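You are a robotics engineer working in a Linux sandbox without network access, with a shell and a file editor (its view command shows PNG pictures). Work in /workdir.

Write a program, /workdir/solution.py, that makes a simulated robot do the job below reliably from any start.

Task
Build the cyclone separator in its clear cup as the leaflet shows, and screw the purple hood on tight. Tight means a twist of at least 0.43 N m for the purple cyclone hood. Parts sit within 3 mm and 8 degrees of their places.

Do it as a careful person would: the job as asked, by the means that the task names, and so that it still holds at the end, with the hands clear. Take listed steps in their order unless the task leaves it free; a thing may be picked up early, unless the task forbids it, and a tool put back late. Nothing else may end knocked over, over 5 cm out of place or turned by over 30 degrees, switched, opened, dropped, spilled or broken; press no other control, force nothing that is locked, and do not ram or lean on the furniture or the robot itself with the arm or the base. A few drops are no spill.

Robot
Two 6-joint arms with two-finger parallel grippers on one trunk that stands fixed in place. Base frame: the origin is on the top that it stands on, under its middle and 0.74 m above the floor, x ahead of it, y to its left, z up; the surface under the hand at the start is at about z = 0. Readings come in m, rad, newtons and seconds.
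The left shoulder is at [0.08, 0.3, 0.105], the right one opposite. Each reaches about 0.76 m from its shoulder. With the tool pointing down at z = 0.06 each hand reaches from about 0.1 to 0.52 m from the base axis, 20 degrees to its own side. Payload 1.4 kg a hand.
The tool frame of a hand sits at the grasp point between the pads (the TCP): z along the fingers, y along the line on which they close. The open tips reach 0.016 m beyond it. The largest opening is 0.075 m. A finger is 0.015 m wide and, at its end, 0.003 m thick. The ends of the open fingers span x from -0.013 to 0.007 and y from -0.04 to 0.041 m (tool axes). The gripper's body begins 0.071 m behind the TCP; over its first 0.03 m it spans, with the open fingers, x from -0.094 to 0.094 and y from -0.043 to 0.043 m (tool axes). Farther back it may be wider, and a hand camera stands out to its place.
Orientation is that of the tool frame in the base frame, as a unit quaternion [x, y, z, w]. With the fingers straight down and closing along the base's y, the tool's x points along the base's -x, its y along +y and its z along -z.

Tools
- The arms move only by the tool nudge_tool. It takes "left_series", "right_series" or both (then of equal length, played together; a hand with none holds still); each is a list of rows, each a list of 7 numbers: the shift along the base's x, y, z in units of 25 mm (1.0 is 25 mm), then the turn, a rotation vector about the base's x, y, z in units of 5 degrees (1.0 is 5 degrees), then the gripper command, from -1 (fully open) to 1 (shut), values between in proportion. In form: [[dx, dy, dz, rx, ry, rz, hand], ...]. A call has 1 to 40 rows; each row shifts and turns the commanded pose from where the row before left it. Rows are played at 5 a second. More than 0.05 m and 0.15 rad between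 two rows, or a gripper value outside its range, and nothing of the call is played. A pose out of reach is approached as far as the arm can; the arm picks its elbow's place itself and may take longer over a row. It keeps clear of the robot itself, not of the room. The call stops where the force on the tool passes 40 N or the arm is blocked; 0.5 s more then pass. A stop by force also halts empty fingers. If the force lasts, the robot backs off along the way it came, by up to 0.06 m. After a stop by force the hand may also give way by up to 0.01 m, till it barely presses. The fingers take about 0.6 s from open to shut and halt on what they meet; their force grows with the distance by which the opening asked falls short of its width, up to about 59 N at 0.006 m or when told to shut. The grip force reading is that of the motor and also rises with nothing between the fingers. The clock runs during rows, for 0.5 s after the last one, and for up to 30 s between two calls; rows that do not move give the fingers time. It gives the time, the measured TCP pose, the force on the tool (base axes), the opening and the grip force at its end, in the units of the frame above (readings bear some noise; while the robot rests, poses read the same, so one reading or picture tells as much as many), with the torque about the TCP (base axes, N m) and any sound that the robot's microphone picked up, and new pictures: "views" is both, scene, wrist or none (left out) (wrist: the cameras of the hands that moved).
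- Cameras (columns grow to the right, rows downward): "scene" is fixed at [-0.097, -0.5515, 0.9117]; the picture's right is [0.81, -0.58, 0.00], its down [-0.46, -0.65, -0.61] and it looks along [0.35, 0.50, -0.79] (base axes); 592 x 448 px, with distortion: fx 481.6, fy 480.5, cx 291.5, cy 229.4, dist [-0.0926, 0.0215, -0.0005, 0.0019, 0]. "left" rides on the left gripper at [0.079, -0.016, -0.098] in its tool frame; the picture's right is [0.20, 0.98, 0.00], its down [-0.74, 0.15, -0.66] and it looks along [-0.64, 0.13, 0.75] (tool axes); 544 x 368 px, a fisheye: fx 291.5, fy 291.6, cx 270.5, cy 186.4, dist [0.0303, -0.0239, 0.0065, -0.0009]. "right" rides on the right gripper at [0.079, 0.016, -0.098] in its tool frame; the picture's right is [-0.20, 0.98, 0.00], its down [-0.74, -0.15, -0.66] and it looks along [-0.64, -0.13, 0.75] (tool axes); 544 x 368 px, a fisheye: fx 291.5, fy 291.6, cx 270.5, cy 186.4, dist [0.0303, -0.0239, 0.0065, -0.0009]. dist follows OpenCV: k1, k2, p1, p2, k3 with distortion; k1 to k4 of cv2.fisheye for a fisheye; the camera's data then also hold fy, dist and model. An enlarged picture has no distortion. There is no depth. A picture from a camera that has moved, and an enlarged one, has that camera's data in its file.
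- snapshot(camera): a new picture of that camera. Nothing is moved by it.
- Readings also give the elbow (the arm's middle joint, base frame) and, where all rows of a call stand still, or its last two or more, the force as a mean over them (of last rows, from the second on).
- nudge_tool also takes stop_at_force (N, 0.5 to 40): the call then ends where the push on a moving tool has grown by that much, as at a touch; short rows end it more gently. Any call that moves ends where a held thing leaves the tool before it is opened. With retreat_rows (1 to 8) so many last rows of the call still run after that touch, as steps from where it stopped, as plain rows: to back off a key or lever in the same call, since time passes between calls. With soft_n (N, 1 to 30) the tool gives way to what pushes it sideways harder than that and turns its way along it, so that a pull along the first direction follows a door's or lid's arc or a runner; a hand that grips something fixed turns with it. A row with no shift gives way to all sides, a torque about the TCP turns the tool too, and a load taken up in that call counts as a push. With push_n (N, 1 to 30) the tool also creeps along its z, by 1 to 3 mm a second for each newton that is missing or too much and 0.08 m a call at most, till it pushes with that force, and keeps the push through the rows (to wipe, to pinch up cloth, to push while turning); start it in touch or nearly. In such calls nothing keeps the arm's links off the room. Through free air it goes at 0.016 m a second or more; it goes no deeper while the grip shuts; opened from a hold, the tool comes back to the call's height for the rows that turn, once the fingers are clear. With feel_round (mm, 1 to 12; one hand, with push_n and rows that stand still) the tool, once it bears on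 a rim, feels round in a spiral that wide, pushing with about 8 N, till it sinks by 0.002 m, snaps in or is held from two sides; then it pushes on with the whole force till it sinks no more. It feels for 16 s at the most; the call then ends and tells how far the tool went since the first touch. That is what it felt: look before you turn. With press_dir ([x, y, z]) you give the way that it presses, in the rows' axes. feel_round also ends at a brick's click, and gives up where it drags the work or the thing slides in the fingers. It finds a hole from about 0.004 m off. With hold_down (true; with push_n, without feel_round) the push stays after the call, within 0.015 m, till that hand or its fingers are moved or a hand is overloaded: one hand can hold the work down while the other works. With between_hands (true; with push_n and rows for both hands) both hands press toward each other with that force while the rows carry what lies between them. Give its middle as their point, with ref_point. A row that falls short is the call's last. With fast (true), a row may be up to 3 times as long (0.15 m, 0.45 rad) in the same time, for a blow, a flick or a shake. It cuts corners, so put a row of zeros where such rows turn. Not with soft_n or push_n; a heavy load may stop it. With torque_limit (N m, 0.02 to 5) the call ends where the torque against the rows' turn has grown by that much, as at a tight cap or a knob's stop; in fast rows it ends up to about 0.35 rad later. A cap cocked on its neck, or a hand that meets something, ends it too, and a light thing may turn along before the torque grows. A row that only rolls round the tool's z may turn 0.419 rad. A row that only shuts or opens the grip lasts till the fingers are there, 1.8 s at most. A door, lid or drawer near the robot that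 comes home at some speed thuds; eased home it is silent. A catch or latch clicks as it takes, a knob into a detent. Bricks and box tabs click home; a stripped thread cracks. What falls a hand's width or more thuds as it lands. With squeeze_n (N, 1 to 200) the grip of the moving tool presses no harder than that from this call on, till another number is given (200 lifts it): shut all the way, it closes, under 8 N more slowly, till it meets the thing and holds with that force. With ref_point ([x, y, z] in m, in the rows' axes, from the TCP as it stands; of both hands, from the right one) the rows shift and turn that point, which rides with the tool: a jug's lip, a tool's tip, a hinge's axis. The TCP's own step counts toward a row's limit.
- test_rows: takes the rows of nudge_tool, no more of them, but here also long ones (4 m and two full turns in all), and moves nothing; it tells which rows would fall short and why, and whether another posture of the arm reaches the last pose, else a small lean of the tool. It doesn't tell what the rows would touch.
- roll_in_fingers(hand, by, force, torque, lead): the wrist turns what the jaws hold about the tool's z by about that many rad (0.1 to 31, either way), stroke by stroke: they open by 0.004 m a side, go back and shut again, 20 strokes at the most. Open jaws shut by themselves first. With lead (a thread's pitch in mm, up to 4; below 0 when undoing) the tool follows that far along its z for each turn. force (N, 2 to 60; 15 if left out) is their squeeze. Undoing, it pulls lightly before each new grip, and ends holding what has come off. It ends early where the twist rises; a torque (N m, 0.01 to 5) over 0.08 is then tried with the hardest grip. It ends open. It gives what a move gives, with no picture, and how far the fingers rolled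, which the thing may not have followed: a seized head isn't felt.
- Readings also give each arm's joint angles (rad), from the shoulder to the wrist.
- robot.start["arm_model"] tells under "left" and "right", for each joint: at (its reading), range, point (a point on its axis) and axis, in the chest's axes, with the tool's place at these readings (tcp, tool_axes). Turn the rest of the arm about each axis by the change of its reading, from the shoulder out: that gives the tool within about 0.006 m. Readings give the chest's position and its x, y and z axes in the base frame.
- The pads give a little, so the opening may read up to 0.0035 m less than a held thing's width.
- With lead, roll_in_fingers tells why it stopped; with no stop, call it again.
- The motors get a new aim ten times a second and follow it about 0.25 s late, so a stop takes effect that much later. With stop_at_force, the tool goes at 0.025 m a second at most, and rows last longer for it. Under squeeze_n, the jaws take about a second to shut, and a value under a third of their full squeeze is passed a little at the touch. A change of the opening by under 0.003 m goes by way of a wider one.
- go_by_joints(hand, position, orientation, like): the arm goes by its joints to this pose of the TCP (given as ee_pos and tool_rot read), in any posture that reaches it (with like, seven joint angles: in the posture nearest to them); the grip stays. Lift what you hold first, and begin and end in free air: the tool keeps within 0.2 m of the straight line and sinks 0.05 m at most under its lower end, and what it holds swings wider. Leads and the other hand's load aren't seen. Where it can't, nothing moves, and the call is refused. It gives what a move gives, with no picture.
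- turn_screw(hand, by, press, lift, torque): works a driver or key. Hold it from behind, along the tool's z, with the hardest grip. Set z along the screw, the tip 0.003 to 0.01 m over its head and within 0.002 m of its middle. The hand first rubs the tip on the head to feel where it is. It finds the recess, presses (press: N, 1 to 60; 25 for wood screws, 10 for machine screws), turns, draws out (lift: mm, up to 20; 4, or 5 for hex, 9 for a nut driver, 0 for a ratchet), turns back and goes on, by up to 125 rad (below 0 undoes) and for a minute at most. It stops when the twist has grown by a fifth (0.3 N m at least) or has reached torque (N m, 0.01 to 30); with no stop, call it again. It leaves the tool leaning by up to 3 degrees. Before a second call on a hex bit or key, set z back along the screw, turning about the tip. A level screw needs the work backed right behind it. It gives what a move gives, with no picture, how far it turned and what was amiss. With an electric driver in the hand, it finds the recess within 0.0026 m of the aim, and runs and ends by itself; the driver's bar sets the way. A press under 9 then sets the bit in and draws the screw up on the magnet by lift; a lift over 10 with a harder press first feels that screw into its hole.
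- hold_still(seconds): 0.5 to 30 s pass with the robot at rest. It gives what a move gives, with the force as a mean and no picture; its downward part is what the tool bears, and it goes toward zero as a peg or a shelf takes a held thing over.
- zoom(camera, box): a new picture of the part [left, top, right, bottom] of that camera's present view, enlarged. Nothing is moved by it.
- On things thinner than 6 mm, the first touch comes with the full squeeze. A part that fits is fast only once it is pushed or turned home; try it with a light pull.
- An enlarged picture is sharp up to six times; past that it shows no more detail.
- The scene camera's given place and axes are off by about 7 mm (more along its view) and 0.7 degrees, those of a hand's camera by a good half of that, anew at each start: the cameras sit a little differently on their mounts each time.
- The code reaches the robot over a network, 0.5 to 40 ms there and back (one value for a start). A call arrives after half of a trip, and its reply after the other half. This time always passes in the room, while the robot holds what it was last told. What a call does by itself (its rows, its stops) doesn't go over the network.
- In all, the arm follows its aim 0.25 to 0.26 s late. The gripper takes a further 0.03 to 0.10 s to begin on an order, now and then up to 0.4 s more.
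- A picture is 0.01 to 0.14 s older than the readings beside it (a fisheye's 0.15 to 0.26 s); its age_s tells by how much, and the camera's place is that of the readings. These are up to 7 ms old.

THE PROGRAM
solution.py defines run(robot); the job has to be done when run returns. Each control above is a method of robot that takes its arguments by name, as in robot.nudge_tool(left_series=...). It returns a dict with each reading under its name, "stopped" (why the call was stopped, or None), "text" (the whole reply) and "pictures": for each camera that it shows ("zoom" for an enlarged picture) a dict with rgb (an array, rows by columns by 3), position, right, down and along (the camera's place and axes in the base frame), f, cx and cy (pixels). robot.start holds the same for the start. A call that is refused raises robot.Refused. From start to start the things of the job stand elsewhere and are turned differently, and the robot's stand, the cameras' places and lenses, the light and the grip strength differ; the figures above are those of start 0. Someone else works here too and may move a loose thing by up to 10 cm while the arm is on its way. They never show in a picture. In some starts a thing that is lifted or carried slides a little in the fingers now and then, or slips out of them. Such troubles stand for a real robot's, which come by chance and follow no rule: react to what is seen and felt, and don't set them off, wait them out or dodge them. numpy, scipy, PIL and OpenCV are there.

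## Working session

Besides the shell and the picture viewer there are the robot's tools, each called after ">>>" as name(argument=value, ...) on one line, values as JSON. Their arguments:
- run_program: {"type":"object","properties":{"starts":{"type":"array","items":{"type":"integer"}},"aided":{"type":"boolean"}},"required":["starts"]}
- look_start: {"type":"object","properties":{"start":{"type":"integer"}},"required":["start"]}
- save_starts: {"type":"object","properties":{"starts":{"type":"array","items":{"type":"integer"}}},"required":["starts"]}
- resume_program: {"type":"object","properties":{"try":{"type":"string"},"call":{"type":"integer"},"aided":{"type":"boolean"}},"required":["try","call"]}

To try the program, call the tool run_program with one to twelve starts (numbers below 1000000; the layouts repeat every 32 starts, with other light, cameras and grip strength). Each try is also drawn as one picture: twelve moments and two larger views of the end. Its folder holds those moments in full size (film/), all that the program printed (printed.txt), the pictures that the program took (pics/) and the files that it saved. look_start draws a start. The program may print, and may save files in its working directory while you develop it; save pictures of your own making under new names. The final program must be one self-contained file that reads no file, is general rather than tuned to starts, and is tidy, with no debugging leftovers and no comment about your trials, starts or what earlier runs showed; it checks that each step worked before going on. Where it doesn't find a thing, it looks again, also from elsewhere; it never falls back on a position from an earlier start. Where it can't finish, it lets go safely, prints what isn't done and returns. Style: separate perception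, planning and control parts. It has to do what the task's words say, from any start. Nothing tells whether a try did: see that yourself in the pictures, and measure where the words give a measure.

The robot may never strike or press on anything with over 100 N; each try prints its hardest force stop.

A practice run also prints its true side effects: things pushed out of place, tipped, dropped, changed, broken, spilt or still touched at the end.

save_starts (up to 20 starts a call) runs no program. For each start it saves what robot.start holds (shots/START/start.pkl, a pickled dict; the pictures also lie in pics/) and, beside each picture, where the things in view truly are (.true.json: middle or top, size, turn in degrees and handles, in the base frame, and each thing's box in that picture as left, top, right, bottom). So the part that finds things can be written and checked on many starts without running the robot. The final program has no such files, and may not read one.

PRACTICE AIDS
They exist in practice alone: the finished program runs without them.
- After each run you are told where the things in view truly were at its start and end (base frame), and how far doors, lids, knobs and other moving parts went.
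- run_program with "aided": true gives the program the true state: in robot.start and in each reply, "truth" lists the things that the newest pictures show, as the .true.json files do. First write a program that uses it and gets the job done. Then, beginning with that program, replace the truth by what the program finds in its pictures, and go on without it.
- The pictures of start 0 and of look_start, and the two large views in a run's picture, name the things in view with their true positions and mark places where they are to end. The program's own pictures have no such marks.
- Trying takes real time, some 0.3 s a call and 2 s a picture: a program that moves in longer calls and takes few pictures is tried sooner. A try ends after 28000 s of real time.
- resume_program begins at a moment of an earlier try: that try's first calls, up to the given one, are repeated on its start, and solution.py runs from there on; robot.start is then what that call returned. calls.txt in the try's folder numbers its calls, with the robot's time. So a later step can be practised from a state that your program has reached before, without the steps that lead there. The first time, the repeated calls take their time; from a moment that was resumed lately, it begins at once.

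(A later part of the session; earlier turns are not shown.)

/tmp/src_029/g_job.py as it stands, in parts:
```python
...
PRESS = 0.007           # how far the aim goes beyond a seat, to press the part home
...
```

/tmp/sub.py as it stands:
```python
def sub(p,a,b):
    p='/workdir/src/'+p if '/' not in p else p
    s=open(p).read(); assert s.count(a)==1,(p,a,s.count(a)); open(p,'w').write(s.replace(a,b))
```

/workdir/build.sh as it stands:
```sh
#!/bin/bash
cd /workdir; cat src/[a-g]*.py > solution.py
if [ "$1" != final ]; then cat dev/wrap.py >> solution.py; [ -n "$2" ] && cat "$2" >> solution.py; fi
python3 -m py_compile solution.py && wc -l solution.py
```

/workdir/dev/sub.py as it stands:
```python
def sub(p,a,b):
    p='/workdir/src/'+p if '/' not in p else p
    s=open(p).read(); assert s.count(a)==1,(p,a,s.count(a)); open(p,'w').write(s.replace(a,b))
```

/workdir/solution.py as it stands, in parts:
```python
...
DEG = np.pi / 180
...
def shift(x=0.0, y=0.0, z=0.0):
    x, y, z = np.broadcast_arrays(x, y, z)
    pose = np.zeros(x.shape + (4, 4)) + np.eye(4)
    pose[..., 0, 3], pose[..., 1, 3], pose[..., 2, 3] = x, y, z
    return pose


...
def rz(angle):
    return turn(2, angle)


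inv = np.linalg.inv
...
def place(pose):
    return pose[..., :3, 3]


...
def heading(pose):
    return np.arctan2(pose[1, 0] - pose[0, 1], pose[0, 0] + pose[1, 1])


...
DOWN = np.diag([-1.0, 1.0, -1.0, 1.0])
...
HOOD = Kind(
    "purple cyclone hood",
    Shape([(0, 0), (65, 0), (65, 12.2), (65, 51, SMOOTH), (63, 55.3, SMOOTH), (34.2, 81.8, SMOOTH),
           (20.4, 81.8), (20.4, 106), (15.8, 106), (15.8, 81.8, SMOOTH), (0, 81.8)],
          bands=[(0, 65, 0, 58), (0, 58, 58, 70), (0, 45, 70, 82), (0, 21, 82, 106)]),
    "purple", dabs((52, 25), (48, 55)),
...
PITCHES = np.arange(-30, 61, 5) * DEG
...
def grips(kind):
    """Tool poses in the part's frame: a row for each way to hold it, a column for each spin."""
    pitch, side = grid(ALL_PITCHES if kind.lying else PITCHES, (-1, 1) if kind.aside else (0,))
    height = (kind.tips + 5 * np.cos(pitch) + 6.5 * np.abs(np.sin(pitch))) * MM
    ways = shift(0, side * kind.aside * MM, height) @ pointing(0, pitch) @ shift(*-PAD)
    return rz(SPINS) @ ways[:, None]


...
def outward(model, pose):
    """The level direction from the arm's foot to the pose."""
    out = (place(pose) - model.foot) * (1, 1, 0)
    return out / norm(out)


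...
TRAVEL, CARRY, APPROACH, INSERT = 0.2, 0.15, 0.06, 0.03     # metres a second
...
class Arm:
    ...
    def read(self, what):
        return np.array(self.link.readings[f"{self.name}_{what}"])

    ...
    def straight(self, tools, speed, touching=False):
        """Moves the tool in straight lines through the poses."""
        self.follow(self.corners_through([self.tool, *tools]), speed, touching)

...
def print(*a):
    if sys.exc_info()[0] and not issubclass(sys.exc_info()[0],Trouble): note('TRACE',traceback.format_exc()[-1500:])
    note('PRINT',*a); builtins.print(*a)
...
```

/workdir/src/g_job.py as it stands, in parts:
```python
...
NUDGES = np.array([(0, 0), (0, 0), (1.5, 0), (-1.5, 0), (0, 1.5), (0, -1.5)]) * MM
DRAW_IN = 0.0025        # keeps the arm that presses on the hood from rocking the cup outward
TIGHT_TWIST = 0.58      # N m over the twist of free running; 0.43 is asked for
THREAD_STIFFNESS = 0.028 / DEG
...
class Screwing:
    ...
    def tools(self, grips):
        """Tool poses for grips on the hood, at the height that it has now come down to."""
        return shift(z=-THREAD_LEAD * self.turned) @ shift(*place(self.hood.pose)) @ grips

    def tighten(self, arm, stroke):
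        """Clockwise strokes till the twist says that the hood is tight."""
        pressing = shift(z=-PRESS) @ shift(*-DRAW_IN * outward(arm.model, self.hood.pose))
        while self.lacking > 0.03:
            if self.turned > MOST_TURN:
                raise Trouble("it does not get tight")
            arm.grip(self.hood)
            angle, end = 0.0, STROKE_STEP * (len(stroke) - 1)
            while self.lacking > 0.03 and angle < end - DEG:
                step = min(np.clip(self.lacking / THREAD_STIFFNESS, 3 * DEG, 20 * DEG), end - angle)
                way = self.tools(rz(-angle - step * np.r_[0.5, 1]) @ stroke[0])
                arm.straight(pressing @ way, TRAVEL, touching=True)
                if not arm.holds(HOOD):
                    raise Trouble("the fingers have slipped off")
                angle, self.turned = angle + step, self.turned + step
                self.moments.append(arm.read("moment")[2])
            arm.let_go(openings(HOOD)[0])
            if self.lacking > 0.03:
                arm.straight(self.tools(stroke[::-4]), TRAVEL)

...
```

>>> resume_program(try="047_start2072", call=587, aided=true)

```text
start 2072: the program ran to its end; ended at 687 s after 134 calls; force stops 0; side effects: none; picture: runs/054_start2072/film.png
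truly, at the start (base frame, m): grey dust tube middle [0.129, -0.11, 0.034], turned -115.0 degrees; orange dust skirt middle [0.162, 0.056, 0.014], turned 50.0 degrees; mesh shroud middle [0.371, -0.077, 0.025], turned -94.0 degrees; white cone deck middle [0.516, 0.076, 0.01], turned 36.0 degrees; yellow cyclone cone middle [0.361, -0.362, 0.027], turned -177.0 degrees; yellow cyclone cone middle [0.16, -0.221, 0.027], turned 117.0 degrees; yellow cyclone cone middle [0.268, -0.552, 0.027], turned -19.0 degrees; yellow cyclone cone middle [0.457, -0.188, 0.027], turned -32.0 degrees; yellow cyclone cone middle [0.114, -0.428, 0.01], turned -139.0 degrees; yellow cyclone cone middle [0.185, -0.494, 0.027], turned -23.0 degrees; blue vortex disc middle [0.455, -0.344, 0.018], turned 178.0 degrees; small pleated cartridge middle [0.234, -0.623, 0.015], turned 9.0 degrees; purple cyclone hood middle [0.428, -0.504, 0.053], turned 14.0 degrees; clear turbo brush cover middle [0.426, 0.32, 0.029], turned -90.0 degrees; red comb middle [0.302, 0.32, 0.024], turned -90.0 degrees; clear cyclone cup middle [0.308, -0.235, 0.049], turned -90.0 degrees
truly, at the end (base frame, m): orange dust skirt middle [0.292, -0.234, 0.059], turned -26.0 degrees; purple cyclone hood middle [0.292, -0.235, 0.132], turned -24.0 degrees; clear cyclone cup middle [0.307, -0.235, 0.049], turned -91.0 degrees; cone stand middle [0.282, -0.43, 0.02], turned -90.0 degrees; cyclone leaflet middle [0.636, -0.235, 0.133], turned -90.0 degrees
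begin     cu(0,0)y-90 sk(0,1) sh(0,0) de(-1,0)y31 di(0,0) ca(-1,0)y93
(5, 3) tilt [0.15 -0.56] [-0.2 -0.4 0.6 0.6] [-0.0 -0.8 -0.8 -0.6] F [0.2 0.3 3.2] creep [0.00 -0.33] 6
(0, 0) tilt [0.58 0.41] [0.3 0.2 0.9 0.9] [0.3 0.5 0.7 0.2] F [-1.4 -0.8 2.0] creep [0.83 0.50] 6
(5, 3) tilt [0.10 -0.25] [-0.0 -0.2 -0.1 0.4 0.4] [0.1 -0.4 -0.4 -0.3 -0.3] F [-0.5 -0.0 1.3] creep [0.17 -0.17] 6
(3, 3) tilt [0.07 -0.02] [-0.1 -0.2 0.3 0.2] [0.1 0.0 -0.1 -0.1] F [-0.5 -0.7 1.8] creep [0.33 0.00] 6
(6, 2) tilt [-0.38 -0.15] [-0.3 -0.7 -0.3 -0.2] [-0.1 -0.4 0.1 -0.2] F [1.0 -0.8 0.7] creep [-0.50 0.17] 6
(5, 3) tilt [-0.75 -0.16] [-1.2 -0.8 -0.3] [-0.5 -0.2 0.2] F [1.4 -1.3 0.9] creep [-0.33 0.17] 6
turned 455 last 0.75 ahead [1.0 -0.0 0.0]
end       cu(-1,0)y-91 ho(0,0)z132 sk(0,1) sh(0,1) de(0,1)y30 di(0,1) ca(0,1)y93
```

```bash
cd /workdir; sed -i "s/^OFFSETS=.*/OFFSETS=[(4,2)]*9/" dev/offsets.py && cat dev/states.py dev/resumed.py dev/offsets.py > /tmp/resume_extra.py && ./build.sh dev /tmp/resume_extra.py; grep -h "== tighten" runs/04[27]_*/notes.txt | awk '{printf "%s/%s ", $8,$10}'
```

```text
2780 solution.py
451/0.69 455/0.68 449/0.68 453/0.67 453/0.74 453/0.66 462/0.69 452/0.71 455/0.67 450/0.66 452/0.70 455/0.66 457/0.66 450/0.69 451/0.63 459/0.66 457/0.74 455/0.68 462/0.73 455/0.66 457/0.73 452/0.67 454/0.66 454/0.71 
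```

>>> resume_program(try="047_start2070", call=590, aided=true)

```text
start 2070: the program ran to its end; ended at 728 s after 135 calls; force stops 0; side effects: none; picture: runs/055_start2070/film.png
truly, at the start (base frame, m): grey dust tube middle [0.331, 0.188, 0.034], turned 82.0 degrees; orange dust skirt middle [0.253, 0.336, 0.014], turned -120.0 degrees; mesh shroud middle [0.459, 0.118, 0.025], turned -85.0 degrees; white cone deck middle [0.559, 0.268, 0.01], turned -177.0 degrees; yellow cyclone cone middle [0.299, -0.414, 0.027], turned 73.0 degrees; yellow cyclone cone middle [0.093, -0.08, 0.027], turned -133.0 degrees; yellow cyclone cone middle [0.475, -0.017, 0.027], turned -176.0 degrees; yellow cyclone cone middle [0.204, 0.096, 0.027], turned -10.0 degrees; yellow cyclone cone middle [0.453, -0.149, 0.027], turned -128.0 degrees; yellow cyclone cone middle [0.136, 0.02, 0.027], turned -1.0 degrees; blue vortex disc middle [0.412, -0.245, 0.018], turned 99.0 degrees; small pleated cartridge middle [0.185, -0.259, 0.015], turned 82.0 degrees; purple cyclone hood middle [0.603, -0.386, 0.053], turned -43.0 degrees; cone stand middle [0.282, -0.23, 0.02], turned -90.0 degrees; clear turbo brush cover middle [0.426, 0.52, 0.029], turned -90.0 degrees; red comb middle [0.302, 0.52, 0.024], turned -90.0 degrees
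truly, at the end (base frame, m): orange dust skirt middle [0.29, -0.034, 0.059], turned 143.0 degrees; blue vortex disc middle [0.291, -0.034, 0.131], turned 150.0 degrees; small pleated cartridge middle [0.291, -0.034, 0.141], turned 152.0 degrees; purple cyclone hood middle [0.292, -0.035, 0.132], turned -61.0 degrees; clear cyclone cup middle [0.307, -0.035, 0.049], turned -91.0 degrees; cone stand middle [0.282, -0.23, 0.02], turned -90.0 degrees; cyclone leaflet middle [0.636, -0.035, 0.133], turned -90.0 degrees
begin     cu(0,0)y-90 sh(1,0) de(0,0)y151 di(-1,0) ca(-1,0)y152
(4, 2) tilt [-0.00 -0.07] [-0.2 -0.2 0.1 0.1 0.2] [0.1 0.0 -0.2 -0.1 -0.1] F [0.5 -0.7 1.0] creep [-0.25 -0.25] 4
(4, 2) tilt [-0.15 0.09] [0.0 -0.1 -0.2 -0.2 -0.3 -0.1] [0.3 0.3 0.2 0.1 0.1 -0.4] F [-0.8 -0.7 0.9] creep [-0.25 0.50] 4
(4, 2) tilt [-0.03 -0.02] [-0.2 0.0 0.0 0.0 0.1] [-0.1 0.0 0.0 0.2 -0.2] F [0.0 -1.5 1.1] creep [0.00 0.00] 4
(4, 2) tilt [-0.20 -0.30] [-0.3 -0.0 0.1 -0.7 -0.5 0.2] [-0.3 -0.2 -0.2 -0.3 -0.5 -0.3] F [-0.3 -0.7 0.7] creep [-0.25 0.25] 4
(4, 2) tilt [-0.31 0.11] [-0.6 -0.2 -0.2] [0.0 0.2 0.1] F [0.7 -1.3 2.9] creep [0.50 0.00] 4
turned 450 last 0.64 ahead [0.6 -0.8 0.0]
end       cu(-1,0)y-91 ho(0,0)z132 sk(-2,1) sh(0,1) de(0,1)y150 di(-1,1) ca(-1,1)y152
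```

>>> resume_program(try="047_start345", call=603, aided=true)

```text
start 345: the program ran to its end; ended at 794 s after 129 calls; force stops 0; side effects: none; picture: runs/056_start345/film.png
truly, at the start (base frame, m): grey dust tube middle [0.107, -0.059, 0.034], turned -12.0 degrees; orange dust skirt middle [0.378, 0.217, 0.014], turned 123.0 degrees; mesh shroud middle [0.364, 0.008, 0.025], turned -179.0 degrees; white cone deck middle [0.551, 0.202, 0.01], turned 160.0 degrees; yellow cyclone cone middle [0.148, -0.169, 0.027], turned 93.0 degrees; yellow cyclone cone middle [0.193, -0.276, 0.027], turned -176.0 degrees; yellow cyclone cone middle [0.179, -0.462, 0.027], turned 133.0 degrees; yellow cyclone cone middle [0.481, -0.476, 0.027], turned 162.0 degrees; yellow cyclone cone middle [0.417, -0.387, 0.027], turned 55.0 degrees; yellow cyclone cone middle [0.409, -0.487, 0.027], turned 94.0 degrees; blue vortex disc middle [0.439, -0.281, 0.018], turned 107.0 degrees; small pleated cartridge middle [0.303, -0.463, 0.015], turned 25.0 degrees; purple cyclone hood middle [0.594, -0.473, 0.053], turned -80.0 degrees; clear turbo brush cover middle [0.426, 0.42, 0.029], turned -90.0 degrees; red comb middle [0.302, 0.42, 0.024], turned -90.0 degrees; bearing block middle [0.247, 0.388, 0.022], turned -90.0 degrees
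truly, at the end (base frame, m): grey dust tube middle [0.292, -0.135, 0.048], turned -54.0 degrees; orange dust skirt middle [0.292, -0.134, 0.059], turned 42.0 degrees; mesh shroud middle [0.293, -0.135, 0.084], turned 174.0 degrees; white cone deck middle [0.293, -0.135, 0.102], turned 90.0 degrees; purple cyclone hood middle [0.292, -0.135, 0.132], turned -103.0 degrees; clear cyclone cup middle [0.308, -0.135, 0.049], turned -91.0 degrees; cone stand middle [0.282, -0.329, 0.02], turned -90.0 degrees; cyclone leaflet middle [0.629, -0.162, 0.133], turned -89.0 degrees
begin     cu(0,0)y-90 tu(0,0) sk(0,0) sh(0,-1) de(0,0)y90 co(0.2,-0.5) di(0,0) ca(0,1)y-175
(4, 2) tilt [0.26 0.01] [-0.0 0.3 0.6 0.4 0.1] [-0.1 0.1 0.0 -0.1 0.2] F [-1.2 -0.5 2.9] creep [0.20 0.30] 10
(4, 2) tilt [0.13 -0.03] [0.0 0.0 0.3 0.1 0.3 0.1] [0.0 0.0 0.1 -0.0 -0.3 0.0] F [-0.2 -0.9 1.3] creep [0.00 0.00] 10
(4, 2) tilt [0.34 0.16] [0.2 0.2 0.4 0.6 0.3] [0.2 0.3 0.2 0.3 -0.1] F [-0.9 -0.8 1.4] creep [0.20 -0.30] 10
(4, 2) tilt [0.23 -0.01] [0.1 0.1 0.7 0.2 0.0] [-0.1 -0.0 0.1 0.0 -0.0] F [-0.3 -0.4 1.6] creep [0.00 -0.10] 10
(4, 2) tilt [0.41 0.27] [0.4 0.5 0.4 0.3] [0.1 0.2 0.3 0.5] F [-2.0 -2.1 4.5] creep [-0.10 0.20] 10
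turned 459 last 0.76 ahead [0.9 0.5 -0.0]
end       cu(0,0)y-91 ho(0,0)z132 tu(0,0) sk(0,1) sh(1,0) de(1,0)y90 co(1.2,0.2) di(1,0) ca(1,0)y-176
```

```bash
cd /workdir && python3 - <<'E'
exec(open('dev/sub.py').read())
sub('g_job.py','''DRAW_IN = 0.0025        # keeps the arm that presses on the hood from rocking the cup outward
''','''BEARING_DOWN = shift(-0.0045, -0.002, -PRESS)       # along the hand's heading, leftward, upward
''')
sub('g_job.py','''        """Clockwise strokes till the twist says that the hood is tight."""
        pressing = shift(z=-PRESS) @ shift(*-DRAW_IN * outward(arm.model, self.hood.pose))
''','''        """Clockwise strokes till the twist says that the hood is tight.

        The slanting hand would lean on the cup and shake the parts in it out of place,
        so its aim is drawn back as it bears down.
        """
        facing = rz(heading(stroke[0] @ DOWN))
        pressed = facing @ BEARING_DOWN @ inv(facing) @ stroke[0]
''')
sub('g_job.py','''                way = self.tools(rz(-angle - step * np.r_[0.5, 1]) @ stroke[0])
                arm.straight(pressing @ way, TRAVEL, touching=True)
''','''                way = self.tools(rz(-angle - step * np.r_[0.5, 1]) @ pressed)
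                arm.straight(way, TRAVEL, touching=True)
''')
E
cat > /tmp/t.py <<'E'
exec(open('/workdir/dev/lib.py').read())
for yaw in (0,50,-130,200):
  for k in (0,3,len(PITCHES)-1):
    g=rz(yaw*DEG)@grips(HOOD)[k,0]
    facing=rz(heading(g@DOWN)); p=facing@BEARING_DOWN@inv(facing)@g
    left=g[:3,1]*(1,1,0); ahead=np.cross(left,(0,0,1))
    print(yaw,round(PITCHES[k]/DEG),np.round(heading(g@DOWN)/DEG,1),(place(p)-place(g))*1000,-4.5*ahead-2*left,np.abs(p[:3,:3]-g[:3,:3]).max()<1e-9)
E
python3 /tmp/t.py; python3 dev/lint.py; ./build.sh final; mkdir -p old/src_057; cp src/*.py old/src_057/; cp solution.py old/final_057.py; diff old/final_052.py solution.py
```

```text
0 -30 0.0 [-4.5 -2.  -7. ] [-4.5 -2.  -0. ] True
0 -15 0.0 [-4.5 -2.  -7. ] [-4.5 -2.  -0. ] True
0 60 0.0 [-4.5 -2.  -7. ] [-4.5 -2.  -0. ] True
50 -30 50.0 [-1.36  -4.733 -7.   ] [-1.36  -4.733  0.   ] True
50 -15 50.0 [-1.36  -4.733 -7.   ] [-1.36  -4.733  0.   ] True
50 60 50.0 [-1.36  -4.733 -7.   ] [-1.36  -4.733  0.   ] True
-130 -30 -130.0 [ 1.36   4.733 -7.   ] [ 1.36   4.733 -0.   ] True
-130 -15 -130.0 [ 1.36   4.733 -7.   ] [ 1.36   4.733 -0.   ] True
-130 60 -130.0 [ 1.36   4.733 -7.   ] [ 1.36   4.733 -0.   ] True
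200 -30 -160.0 [ 3.545  3.418 -7.   ] [ 3.545  3.418 -0.   ] True
200 -15 -160.0 [ 3.545  3.418 -7.   ] [ 3.545  3.418 -0.   ] True
200 60 -160.0 [ 3.545  3.418 -7.   ] [ 3.545  3.418 -0.   ] True
unused: []
undefined: []
dups []
2580 solution.py
2346c2346
< DRAW_IN = 0.0025        # keeps the arm that presses on the hood from rocking the cup outward
---
> BEARING_DOWN = shift(-0.0045, -0.002, -PRESS)       # along the hand's heading, leftward, upward
2370,2371c2370,2376
<         """Clockwise strokes till the twist says that the hood is tight."""
<         pressing = shift(z=-PRESS) @ shift(*-DRAW_IN * outward(arm.model, self.hood.pose))
---
>         """Clockwise strokes till the twist says that the hood is tight.
> 
>         The slanting hand would lean on the cup and shake the parts in it out of place,
>         so its aim is drawn back as it bears down.
>         """
>         facing = rz(heading(stroke[0] @ DOWN))
>         pressed = facing @ BEARING_DOWN @ inv(facing) @ stroke[0]
2379,2380c2384,2385
<                 way = self.tools(rz(-angle - step * np.r_[0.5, 1]) @ stroke[0])
<                 arm.straight(pressing @ way, TRAVEL, touching=True)
---
>                 way = self.tools(rz(-angle - step * np.r_[0.5, 1]) @ pressed)
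>                 arm.straight(way, TRAVEL, touching=True)
```

>>> run_program(starts=[364,365,366,367,368,369,370,371,372,373,374,375])

```text
start 364: the program ran to its end; ended at 649 s after 648 calls; force stops 0; side effects: none; picture: runs/057_start364/film.png
truly, at the start (base frame, m): grey dust tube middle [0.474, -0.184, 0.034], turned 171.0 degrees; orange dust skirt middle [0.244, 0.003, 0.014], turned -26.0 degrees; mesh shroud middle [0.422, -0.061, 0.025], turned -84.0 degrees; white cone deck middle [0.517, 0.125, 0.01], turned 144.0 degrees; yellow cyclone cone middle [0.5, -0.253, 0.027], turned -47.0 degrees; yellow cyclone cone middle [0.166, -0.485, 0.027], turned 33.0 degrees; yellow cyclone cone middle [0.181, -0.402, 0.027], turned -168.0 degrees; yellow cyclone cone middle [0.378, -0.52, 0.027], turned -162.0 degrees; yellow cyclone cone middle [0.12, -0.618, 0.027], turned -102.0 degrees; blue vortex disc middle [0.402, -0.382, 0.018], turned -95.0 degrees; small pleated cartridge middle [0.303, -0.611, 0.015], turned 146.0 degrees; purple cyclone hood middle [0.509, -0.574, 0.053], turned 15.0 degrees; clear turbo brush cover middle [0.426, 0.32, 0.029], turned -90.0 degrees; red comb middle [0.302, 0.32, 0.024], turned -90.0 degrees; clear cyclone cup middle [0.308, -0.235, 0.049], turned -90.0 degrees; comb board middle [0.272, 0.32, 0.011], turned -90.0 degrees
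truly, at the end (base frame, m): white cone deck middle [0.293, -0.234, 0.102], turned 90.0 degrees; yellow cyclone cone middle [0.293, -0.199, 0.095], turned -5.0 degrees; blue vortex disc middle [0.293, -0.234, 0.131], turned -90.0 degrees; small pleated cartridge middle [0.293, -0.234, 0.141], turned -148.0 degrees; purple cyclone hood middle [0.292, -0.235, 0.132], turned -17.0 degrees; cone stand middle [0.282, -0.43, 0.02], turned -90.0 degrees; turbo brush shell middle [0.308, 0.545, 0.026], turned -90.0 degrees; bearing block middle [0.247, 0.352, 0.022], turned -90.0 degrees; red comb middle [0.302, 0.32, 0.024], turned -90.0 degrees; comb board middle [0.272, 0.32, 0.011], turned -90.0 degrees; bearing block middle [0.247, 0.288, 0.022], turned -90.0 degrees; clear turbo brush cover middle [0.426, 0.32, 0.029], turned -90.0 degrees; clear cyclone cup middle [0.308, -0.235, 0.049], turned -91.0 degrees
The yellow cyclone cone: the right arm was stopped: stopped in row 9 (right hand): the held thing left the tool; the commanded pose is now the measured one.

start 365: the program ran to its end; ended at 579 s after 544 calls; force stops 0; side effects: none; picture: runs/057_start365/film.png
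truly, at the start (base frame, m): grey dust tube middle [0.44, -0.325, 0.034], turned -60.0 degrees; orange dust skirt middle [0.217, -0.055, 0.014], turned -56.0 degrees; mesh shroud middle [0.417, -0.142, 0.025], turned 24.0 degrees; white cone deck middle [0.567, 0.048, 0.01], turned -68.0 degrees; yellow cyclone cone middle [0.182, -0.306, 0.027], turned 37.0 degrees; yellow cyclone cone middle [0.267, -0.203, 0.027], turned 87.0 degrees; yellow cyclone cone middle [0.318, -0.643, 0.027], turned 65.0 degrees; yellow cyclone cone middle [0.091, -0.47, 0.027], turned 80.0 degrees; yellow cyclone cone middle [0.192, -0.546, 0.027], turned -93.0 degrees; yellow cyclone cone middle [0.357, -0.465, 0.027], turned 81.0 degrees; blue vortex disc middle [0.455, -0.505, 0.018], turned -67.0 degrees; small pleated cartridge middle [0.086, -0.645, 0.015], turned -47.0 degrees; purple cyclone hood middle [0.555, -0.658, 0.053], turned 88.0 degrees; clear turbo brush cover middle [0.426, 0.22, 0.029], turned -90.0 degrees; clear cyclone cup middle [0.308, -0.335, 0.049], turned -90.0 degrees; red comb middle [0.302, 0.22, 0.024], turned -90.0 degrees
truly, at the end (base frame, m): grey dust tube middle [0.292, -0.334, 0.048], turned -66.0 degrees; orange dust skirt middle [0.292, -0.335, 0.059], turned -159.0 degrees; mesh shroud middle [0.293, -0.335, 0.084], turned -1.0 degrees; yellow cyclone cone middle [0.324, -0.319, 0.095], turned -24.0 degrees; yellow cyclone cone middle [0.263, -0.318, 0.095], turned 40.0 degrees; yellow cyclone cone middle [0.294, -0.301, 0.095], turned 3.0 degrees; yellow cyclone cone middle [0.293, -0.371, 0.095], turned -4.0 degrees; blue vortex disc middle [0.294, -0.336, 0.131], turned -31.0 degrees; small pleated cartridge middle [0.294, -0.336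, 0.141], turned 38.0 degrees; purple cyclone hood middle [0.292, -0.334, 0.132], turned 30.0 degrees; turbo brush shell middle [0.308, 0.445, 0.026], turned -90.0 degrees; small brush roll middle [0.262, 0.67, 0.034], turned -90.0 degrees; green turbine middle [0.343, 0.671, 0.034], turned -90.0 degrees; bearing block middle [0.247, 0.252, 0.022], turned -90.0 degrees; hose neck middle [0.44, 0.635, 0.034], turned -90.0 degrees; axle board middle [0.357, 0.67, 0.019], turned -90.0 degrees

start 366: the program ran to its end; ended at 628 s after 526 calls; force stops 0; side effects: none; picture: runs/057_start366/film.png
truly, at the start (base frame, m): grey dust tube middle [0.187, 0.11, 0.034], turned 94.0 degrees; orange dust skirt middle [0.338, 0.443, 0.014], turned 129.0 degrees; mesh shroud middle [0.427, 0.258, 0.025], turned 104.0 degrees; white cone deck middle [0.555, 0.44, 0.01], turned 18.0 degrees; yellow cyclone cone middle [0.368, -0.221, 0.027], turned 9.0 degrees; yellow cyclone cone middle [0.105, 0.124, 0.027], turned 149.0 degrees; yellow cyclone cone middle [0.157, -0.223, 0.027], turned 94.0 degrees; yellow cyclone cone middle [0.494, 0.076, 0.027], turned 58.0 degrees; yellow cyclone cone middle [0.426, 0.045, 0.027], turned -25.0 degrees; yellow cyclone cone middle [0.107, -0.074, 0.027], turned 107.0 degrees; blue vortex disc middle [0.441, -0.078, 0.018], turned -72.0 degrees; small pleated cartridge middle [0.36, -0.317, 0.015], turned 35.0 degrees; purple cyclone hood middle [0.519, -0.263, 0.053], turned -142.0 degrees; cone stand middle [0.282, -0.13, 0.02], turned -90.0 degrees; clear cyclone cup middle [0.308, 0.065, 0.049], turned -90.0 degrees; cyclone leaflet middle [0.636, 0.065, 0.133], turned -90.0 degrees
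truly, at the end (base frame, m): yellow cyclone cone middle [0.263, 0.083, 0.095], turned 153.0 degrees; blue vortex disc middle [0.293, 0.065, 0.131], turned -30.0 degrees; small pleated cartridge middle [0.293, 0.066, 0.141], turned 90.0 degrees; purple cyclone hood middle [0.292, 0.065, 0.132], turned -170.0 degrees
The blue vortex disc: it is not seen to sit right.

start 367: the program ran to its end; ended at 605 s after 539 calls; force stops 0; side effects: none; picture: runs/057_start367/film.png
truly, at the start (base frame, m): grey dust tube middle [0.153, -0.015, 0.034], turned -88.0 degrees; orange dust skirt middle [0.257, 0.131, 0.014], turned 107.0 degrees; mesh shroud middle [0.436, 0.132, 0.025], turned 83.0 degrees; white cone deck middle [0.486, 0.289, 0.01], turned -50.0 degrees; yellow cyclone cone middle [0.176, -0.091, 0.027], turned 17.0 degrees; yellow cyclone cone middle [0.187, -0.353, 0.027], turned 153.0 degrees; yellow cyclone cone middle [0.215, -0.478, 0.027], turned 23.0 degrees; yellow cyclone cone middle [0.375, -0.186, 0.027], turned 31.0 degrees; yellow cyclone cone middle [0.122, -0.102, 0.027], turned 62.0 degrees; yellow cyclone cone middle [0.313, -0.48, 0.027], turned -100.0 degrees; blue vortex disc middle [0.463, -0.134, 0.018], turned -87.0 degrees; small pleated cartridge middle [0.159, -0.244, 0.015], turned -164.0 degrees; purple cyclone hood middle [0.436, -0.299, 0.053], turned 98.0 degrees; cone stand middle [0.282, -0.28, 0.02], turned -90.0 degrees; clear turbo brush cover middle [0.426, 0.47, 0.029], turned -90.0 degrees; red comb middle [0.302, 0.47, 0.024], turned -90.0 degrees
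truly, at the end (base frame, m): grey dust tube middle [0.291, -0.085, 0.048], turned -129.0 degrees; orange dust skirt middle [0.292, -0.084, 0.059], turned 55.0 degrees; mesh shroud middle [0.291, -0.084, 0.084], turned 46.0 degrees; white cone deck middle [0.29, -0.085, 0.102], turned -90.0 degrees; yellow cyclone cone middle [0.291, -0.12, 0.095], turned 63.0 degrees; yellow cyclone cone middle [0.321, -0.067, 0.095], turned -117.0 degrees; yellow cyclone cone middle [0.291, -0.05, 0.095], turned 163.0 degrees; yellow cyclone cone middle [0.321, -0.102, 0.095], turned -32.0 degrees; yellow cyclone cone middle [0.261, -0.068, 0.095], turned 115.0 degrees; yellow cyclone cone middle [0.261, -0.102, 0.095], turned -20.0 degrees; blue vortex disc middle [0.291, -0.084, 0.131], turned -90.0 degrees; small pleated cartridge middle [0.29, -0.084, 0.141], turned 27.0 degrees; purple cyclone hood middle [0.292, -0.085, 0.132], turned 46.0 degrees; cone stand middle [0.282, -0.28, 0.02], turned -90.0 degrees; bearing block middle [0.247, 0.502, 0.022], turned -90.0 degrees

start 368: the program ran to its end; ended at 669 s after 584 calls; force stops 0; side effects: none; picture: runs/057_start368/film.png
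truly, at the start (base frame, m): grey dust tube middle [0.454, -0.356, 0.034], turned 40.0 degrees; orange dust skirt middle [0.141, -0.015, 0.014], turned 61.0 degrees; mesh shroud middle [0.389, -0.171, 0.025], turned 90.0 degrees; white cone deck middle [0.49, -0.022, 0.01], turned -176.0 degrees; yellow cyclone cone middle [0.324, -0.429, 0.027], turned -76.0 degrees; yellow cyclone cone middle [0.113, -0.408, 0.027], turned -45.0 degrees; yellow cyclone cone middle [0.175, -0.154, 0.027], turned -71.0 degrees; yellow cyclone cone middle [0.127, -0.556, 0.027], turned -115.0 degrees; yellow cyclone cone middle [0.139, -0.332, 0.027], turned -151.0 degrees; yellow cyclone cone middle [0.122, -0.462, 0.027], turned 100.0 degrees; blue vortex disc middle [0.425, -0.486, 0.018], turned -176.0 degrees; small pleated cartridge middle [0.121, -0.63, 0.015], turned -83.0 degrees; purple cyclone hood middle [0.528, -0.655, 0.053], turned 137.0 degrees; clear turbo brush cover middle [0.426, 0.22, 0.029], turned -90.0 degrees; red comb middle [0.302, 0.22, 0.024], turned -90.0 degrees; comb board middle [0.272, 0.22, 0.011], turned -90.0 degrees
truly, at the end (base frame, m): grey dust tube middle [0.292, -0.335, 0.048], turned 31.0 degrees; orange dust skirt middle [0.292, -0.335, 0.059], turned -46.0 degrees; mesh shroud middle [0.292, -0.335, 0.084], turned 65.0 degrees; white cone deck middle [0.291, -0.336, 0.102], turned 149.0 degrees; yellow cyclone cone middle [0.322, -0.318, 0.095], turned 43.0 degrees; yellow cyclone cone middle [0.322, -0.353, 0.095], turned -75.0 degrees; yellow cyclone cone middle [0.261, -0.318, 0.095], turned -73.0 degrees; yellow cyclone cone middle [0.291, -0.37, 0.095], turned 4.0 degrees; yellow cyclone cone middle [0.261, -0.353, 0.095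], turned -122.0 degrees; blue vortex disc middle [0.292, -0.336, 0.131], turned -151.0 degrees; small pleated cartridge middle [0.292, -0.336, 0.141], turned -17.0 degrees; purple cyclone hood middle [0.292, -0.335, 0.132], turned 92.0 degrees; cone stand middle [0.282, -0.53, 0.02], turned -90.0 degrees; clear cyclone cup middle [0.308, -0.335, 0.049], turned -91.0 degrees; bearing block middle [0.247, 0.252, 0.022], turned -90.0 degrees; red comb middle [0.302, 0.22, 0.024], turned -90.0 degrees
The yellow cyclone cone: it is not seen to sit right.

start 369: the program ran to its end; ended at 715 s after 605 calls; force stops 0; side effects: none; picture: runs/057_start369/film.png
truly, at the start (base frame, m): grey dust tube middle [0.106, -0.177, 0.034], turned 58.0 degrees; orange dust skirt middle [0.185, 0.223, 0.014], turned -28.0 degrees; mesh shroud middle [0.157, 0.041, 0.025], turned 179.0 degrees; white cone deck middle [0.501, 0.23, 0.01], turned -173.0 degrees; yellow cyclone cone middle [0.344, -0.444, 0.027], turned -132.0 degrees; yellow cyclone cone middle [0.431, -0.38, 0.027], turned -106.0 degrees; yellow cyclone cone middle [0.461, -0.224, 0.027], turned 154.0 degrees; yellow cyclone cone middle [0.456, -0.306, 0.027], turned -111.0 degrees; yellow cyclone cone middle [0.447, -0.097, 0.027], turned 94.0 degrees; yellow cyclone cone middle [0.39, -0.275, 0.027], turned 136.0 degrees; blue vortex disc middle [0.312, 0.044, 0.018], turned 10.0 degrees; small pleated cartridge middle [0.247, -0.477, 0.015], turned 169.0 degrees; purple cyclone hood middle [0.555, -0.491, 0.053], turned -90.0 degrees; clear turbo brush cover middle [0.426, 0.42, 0.029], turned -90.0 degrees; red comb middle [0.302, 0.42, 0.024], turned -90.0 degrees; bearing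 block middle [0.247, 0.388, 0.022], turned -90.0 degrees
truly, at the end (base frame, m): orange dust skirt middle [0.294, -0.134, 0.059], turned -48.0 degrees; mesh shroud middle [0.293, -0.135, 0.084], turned 144.0 degrees; white cone deck middle [0.293, -0.136, 0.102], turned 149.0 degrees; yellow cyclone cone middle [0.263, -0.153, 0.095], turned -49.0 degrees; yellow cyclone cone middle [0.263, -0.118, 0.095], turned -105.0 degrees; yellow cyclone cone middle [0.294, -0.101, 0.095], turned -112.0 degrees; blue vortex disc middle [0.293, -0.136, 0.131], turned -31.0 degrees; small pleated cartridge middle [0.293, -0.137, 0.141], turned -112.0 degrees; purple cyclone hood middle [0.292, -0.135, 0.132], turned -154.0 degrees; cone stand middle [0.282, -0.33, 0.02], turned -90.0 degrees; clear cyclone cup middle [0.308, -0.135, 0.049], turned -91.0 degrees
The yellow cyclone cone: the left arm was stopped: stopped in row 5 (left hand): the held thing left the tool; the commanded pose is now the measured one.
The small pleated cartridge: it is not seen to sit right.

start 370: the program ran to its end; ended at 617 s after 513 calls; force stops 0; side effects: none; picture: runs/057_start370/film.png
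truly, at the start (base frame, m): grey dust tube middle [0.144, -0.081, 0.034], turned -155.0 degrees; orange dust skirt middle [0.241, 0.208, 0.014], turned -90.0 degrees; mesh shroud middle [0.403, 0.091, 0.025], turned -92.0 degrees; white cone deck middle [0.545, 0.274, 0.01], turned 119.0 degrees; yellow cyclone cone middle [0.416, -0.507, 0.027], turned 141.0 degrees; yellow cyclone cone middle [0.425, -0.052, 0.027], turned -46.0 degrees; yellow cyclone cone middle [0.284, 0.095, 0.027], turned -10.0 degrees; yellow cyclone cone middle [0.362, -0.215, 0.027], turned -104.0 degrees; yellow cyclone cone middle [0.411, -0.261, 0.027], turned 76.0 degrees; yellow cyclone cone middle [0.154, -0.176, 0.027], turned -166.0 degrees; blue vortex disc middle [0.462, -0.153, 0.018], turned 19.0 degrees; small pleated cartridge middle [0.232, -0.411, 0.015], turned 57.0 degrees; purple cyclone hood middle [0.453, -0.375, 0.053], turned -88.0 degrees; cone stand middle [0.282, -0.28, 0.02], turned -90.0 degrees; clear turbo brush cover middle [0.426, 0.47, 0.029], turned -90.0 degrees; red comb middle [0.302, 0.47, 0.024], turned -90.0 degrees
truly, at the end (base frame, m): grey dust tube middle [0.293, -0.084, 0.048], turned 167.0 degrees; orange dust skirt middle [0.294, -0.084, 0.059], turned -165.0 degrees; mesh shroud middle [0.293, -0.085, 0.084], turned -116.0 degrees; white cone deck middle [0.292, -0.085, 0.102], turned 90.0 degrees; yellow cyclone cone middle [0.293, -0.05, 0.095], turned -16.0 degrees; yellow cyclone cone middle [0.263, -0.067, 0.095], turned 4.0 degrees; yellow cyclone cone middle [0.262, -0.102, 0.095], turned 115.0 degrees; blue vortex disc middle [0.293, -0.085, 0.131], turned 30.0 degrees; small pleated cartridge middle [0.294, -0.085, 0.141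], turned 159.0 degrees; purple cyclone hood middle [0.292, -0.085, 0.132], turned -116.0 degrees; cone stand middle [0.282, -0.28, 0.02], turned -90.0 degrees

start 371: the program ran to its end; ended at 585 s after 516 calls; force stops 0; side effects: none; picture: runs/057_start371/film.png
truly, at the start (base frame, m): grey dust tube middle [0.137, 0.005, 0.034], turned -19.0 degrees; orange dust skirt middle [0.172, 0.168, 0.014], turned -50.0 degrees; mesh shroud middle [0.345, 0.043, 0.025], turned 54.0 degrees; white cone deck middle [0.487, 0.215, 0.01], turned 87.0 degrees; yellow cyclone cone middle [0.323, -0.239, 0.027], turned 57.0 degrees; yellow cyclone cone middle [0.52, -0.424, 0.027], turned -15.0 degrees; yellow cyclone cone middle [0.145, -0.141, 0.027], turned 79.0 degrees; yellow cyclone cone middle [0.197, -0.209, 0.027], turned 40.0 degrees; yellow cyclone cone middle [0.348, -0.53, 0.027], turned 40.0 degrees; yellow cyclone cone middle [0.536, -0.504, 0.027], turned -165.0 degrees; blue vortex disc middle [0.419, -0.286, 0.018], turned 10.0 degrees; small pleated cartridge middle [0.247, -0.467, 0.015], turned 138.0 degrees; purple cyclone hood middle [0.414, -0.426, 0.053], turned 89.0 degrees; clear turbo brush cover middle [0.426, 0.42, 0.029], turned -90.0 degrees; red comb middle [0.302, 0.42, 0.024], turned -90.0 degrees; bearing block middle [0.247, 0.388, 0.022], turned -90.0 degrees
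truly, at the end (base frame, m): orange dust skirt middle [0.292, -0.134, 0.059], turned -75.0 degrees; white cone deck middle [0.292, -0.135, 0.102], turned 30.0 degrees; purple cyclone hood middle [0.292, -0.134, 0.132], turned 82.0 degrees; cone stand middle [0.282, -0.33, 0.02], turned -90.0 degrees; clear cyclone cup middle [0.308, -0.135, 0.049], turned -91.0 degrees

start 372: the program ran to its end; ended at 640 s after 566 calls; force stops 0; side effects: none; picture: runs/057_start372/film.png
truly, at the start (base frame, m): grey dust tube middle [0.156, 0.053, 0.034], turned 137.0 degrees; orange dust skirt middle [0.241, 0.169, 0.014], turned -106.0 degrees; mesh shroud middle [0.435, 0.211, 0.025], turned -88.0 degrees; white cone deck middle [0.521, 0.358, 0.01], turned -107.0 degrees; yellow cyclone cone middle [0.354, 0.108, 0.027], turned -83.0 degrees; yellow cyclone cone middle [0.381, -0.353, 0.027], turned 131.0 degrees; yellow cyclone cone middle [0.396, -0.08, 0.027], turned 124.0 degrees; yellow cyclone cone middle [0.494, -0.131, 0.027], turned 161.0 degrees; yellow cyclone cone middle [0.162, -0.028, 0.027], turned -130.0 degrees; yellow cyclone cone middle [0.379, -0.216, 0.027], turned -28.0 degrees; blue vortex disc middle [0.46, 0.024, 0.018], turned 13.0 degrees; small pleated cartridge middle [0.08, -0.121, 0.015], turned 63.0 degrees; purple cyclone hood middle [0.624, -0.335, 0.053], turned -91.0 degrees; cone stand middle [0.282, -0.18, 0.02], turned -90.0 degrees; clear turbo brush cover middle [0.426, 0.57, 0.029], turned -90.0 degrees; bearing block middle [0.247, 0.538, 0.022], turned -90.0 degrees
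truly, at the end (base frame, m): orange dust skirt middle [0.292, 0.015, 0.059], turned -134.0 degrees; mesh shroud middle [0.292, 0.016, 0.084], turned -128.0 degrees; white cone deck middle [0.292, 0.016, 0.102], turned -149.0 degrees; yellow cyclone cone middle [0.322, 0.034, 0.095], turned -6.0 degrees; blue vortex disc middle [0.292, 0.016, 0.131], turned 30.0 degrees; small pleated cartridge middle [0.292, 0.016, 0.141], turned 114.0 degrees; purple cyclone hood middle [0.292, 0.016, 0.132], turned -122.0 degrees; cone stand middle [0.282, -0.18, 0.02], turned -90.0 degrees
The small pleated cartridge: it is not seen to sit right.

start 373: the program ran to its end; ended at 578 s after 551 calls; force stops 0; side effects: none; picture: runs/057_start373/film.png
truly, at the start (base frame, m): grey dust tube middle [0.282, -0.183, 0.034], turned -74.0 degrees; orange dust skirt middle [0.132, -0.118, 0.014], turned 84.0 degrees; mesh shroud middle [0.424, -0.151, 0.025], turned 87.0 degrees; white cone deck middle [0.446, 0.018, 0.01], turned -131.0 degrees; yellow cyclone cone middle [0.086, -0.475, 0.027], turned 172.0 degrees; yellow cyclone cone middle [0.428, -0.63, 0.027], turned 102.0 degrees; yellow cyclone cone middle [0.238, -0.426, 0.027], turned 87.0 degrees; yellow cyclone cone middle [0.093, -0.518, 0.027], turned 14.0 degrees; yellow cyclone cone middle [0.486, -0.39, 0.027], turned 95.0 degrees; yellow cyclone cone middle [0.144, -0.629, 0.027], turned 72.0 degrees; blue vortex disc middle [0.442, -0.491, 0.018], turned -78.0 degrees; small pleated cartridge middle [0.149, -0.37, 0.015], turned 103.0 degrees; purple cyclone hood middle [0.587, -0.662, 0.053], turned 58.0 degrees; clear turbo brush cover middle [0.426, 0.22, 0.029], turned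 -90.0 degrees; red comb middle [0.302, 0.22, 0.024], turned -90.0 degrees; cone stand middle [0.282, -0.53, 0.02], turned -90.0 degrees
truly, at the end (base frame, m): grey dust tube middle [0.292, -0.334, 0.048], turned -114.0 degrees; orange dust skirt middle [0.292, -0.334, 0.059], turned 24.0 degrees; mesh shroud middle [0.292, -0.335, 0.084], turned 74.0 degrees; yellow cyclone cone middle [0.324, -0.319, 0.095], turned -60.0 degrees; yellow cyclone cone middle [0.262, -0.352, 0.095], turned 115.0 degrees; yellow cyclone cone middle [0.323, -0.354, 0.095], turned 132.0 degrees; yellow cyclone cone middle [0.263, -0.317, 0.095], turned 72.0 degrees; yellow cyclone cone middle [0.295, -0.301, 0.095], turned 143.0 degrees; yellow cyclone cone middle [0.292, -0.37, 0.095], turned 69.0 degrees; blue vortex disc middle [0.293, -0.335, 0.131], turned -92.0 degrees; small pleated cartridge middle [0.294, -0.335, 0.141], turned 18.0 degrees; purple cyclone hood middle [0.292, -0.335, 0.132], turned -2.0 degrees; cone stand middle [0.282, -0.53, 0.02], turned -90.0 degrees; clear cyclone cup middle [0.307, -0.335, 0.049], turned -91.0 degrees; cyclone leaflet middle [0.619, -0.317, 0.133], turned -90.0 degrees

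start 374: the program ran to its end; ended at 653 s after 566 calls; force stops 0; side effects: none; picture: runs/057_start374/film.png
truly, at the start (base frame, m): grey dust tube middle [0.331, 0.188, 0.034], turned 82.0 degrees; orange dust skirt middle [0.253, 0.336, 0.014], turned -120.0 degrees; mesh shroud middle [0.459, 0.118, 0.025], turned -85.0 degrees; white cone deck middle [0.559, 0.268, 0.01], turned -177.0 degrees; yellow cyclone cone middle [0.299, -0.414, 0.027], turned 73.0 degrees; yellow cyclone cone middle [0.093, -0.08, 0.027], turned -133.0 degrees; yellow cyclone cone middle [0.475, -0.017, 0.027], turned -176.0 degrees; yellow cyclone cone middle [0.204, 0.096, 0.027], turned -10.0 degrees; yellow cyclone cone middle [0.453, -0.149, 0.027], turned -128.0 degrees; yellow cyclone cone middle [0.136, 0.02, 0.027], turned -1.0 degrees; blue vortex disc middle [0.412, -0.245, 0.018], turned 99.0 degrees; small pleated cartridge middle [0.185, -0.259, 0.015], turned 82.0 degrees; purple cyclone hood middle [0.603, -0.386, 0.053], turned -43.0 degrees; cone stand middle [0.282, -0.23, 0.02], turned -90.0 degrees; clear turbo brush cover middle [0.426, 0.52, 0.029], turned -90.0 degrees; red comb middle [0.302, 0.52, 0.024], turned -90.0 degrees
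truly, at the end (base frame, m): grey dust tube middle [0.292, -0.035, 0.048], turned 45.0 degrees; orange dust skirt middle [0.292, -0.036, 0.059], turned 151.0 degrees; mesh shroud middle [0.292, -0.035, 0.084], turned -123.0 degrees; yellow cyclone cone middle [0.322, -0.017, 0.095], turned 137.0 degrees; yellow cyclone cone middle [0.292, 0.001, 0.095], turned -164.0 degrees; yellow cyclone cone middle [0.261, -0.051, 0.095], turned 154.0 degrees; yellow cyclone cone middle [0.261, -0.016, 0.095], turned 15.0 degrees; yellow cyclone cone middle [0.291, -0.069, 0.095], turned -97.0 degrees; yellow cyclone cone middle [0.322, -0.052, 0.095], turned 23.0 degrees; blue vortex disc middle [0.291, -0.035, 0.131], turned 149.0 degrees; small pleated cartridge middle [0.291, -0.036, 0.141], turned 145.0 degrees; purple cyclone hood middle [0.292, -0.034, 0.132], turned -58.0 degrees; cone stand middle [0.282, -0.23, 0.02], turned -90.0 degrees

start 375: the program ran to its end; ended at 730 s after 565 calls; force stops 0; side effects: none; picture: runs/057_start375/film.png
truly, at the start (base frame, m): grey dust tube middle [0.23, -0.11, 0.034], turned -164.0 degrees; orange dust skirt middle [0.204, 0.022, 0.014], turned -141.0 degrees; mesh shroud middle [0.404, 0.001, 0.025], turned -89.0 degrees; white cone deck middle [0.574, 0.092, 0.01], turned 143.0 degrees; yellow cyclone cone middle [0.082, -0.472, 0.027], turned -163.0 degrees; yellow cyclone cone middle [0.354, -0.108, 0.027], turned 152.0 degrees; yellow cyclone cone middle [0.321, -0.563, 0.01], turned -140.0 degrees; yellow cyclone cone middle [0.142, -0.331, 0.027], turned 115.0 degrees; yellow cyclone cone middle [0.403, -0.639, 0.027], turned -65.0 degrees; yellow cyclone cone middle [0.118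, -0.578, 0.027], turned 83.0 degrees; blue vortex disc middle [0.426, -0.433, 0.018], turned -90.0 degrees; small pleated cartridge middle [0.292, -0.621, 0.015], turned -167.0 degrees; purple cyclone hood middle [0.539, -0.596, 0.053], turned -165.0 degrees; clear turbo brush cover middle [0.426, 0.32, 0.029], turned -90.0 degrees; red comb middle [0.302, 0.32, 0.024], turned -90.0 degrees; comb board middle [0.272, 0.32, 0.011], turned -90.0 degrees
truly, at the end (base frame, m): grey dust tube middle [0.292, -0.234, 0.048], turned 165.0 degrees; orange dust skirt middle [0.292, -0.235, 0.059], turned 143.0 degrees; mesh shroud middle [0.293, -0.235, 0.084], turned -131.0 degrees; white cone deck middle [0.293, -0.234, 0.102], turned 90.0 degrees; yellow cyclone cone middle [0.323, -0.252, 0.095], turned -100.0 degrees; yellow cyclone cone middle [0.293, -0.199, 0.095], turned 136.0 degrees; yellow cyclone cone middle [0.263, -0.217, 0.095], turned -35.0 degrees; yellow cyclone cone middle [0.262, -0.251, 0.095], turned 10.0 degrees; yellow cyclone cone middle [0.323, -0.216, 0.095], turned 176.0 degrees; blue vortex disc middle [0.293, -0.234, 0.131], turned -30.0 degrees; purple cyclone hood middle [0.292, -0.235, 0.132], turned 159.0 degrees; cone stand middle [0.297, -0.455, 0.02], turned -85.0 degrees; clear cyclone cup middle [0.308, -0.235, 0.049], turned -91.0 degrees
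```

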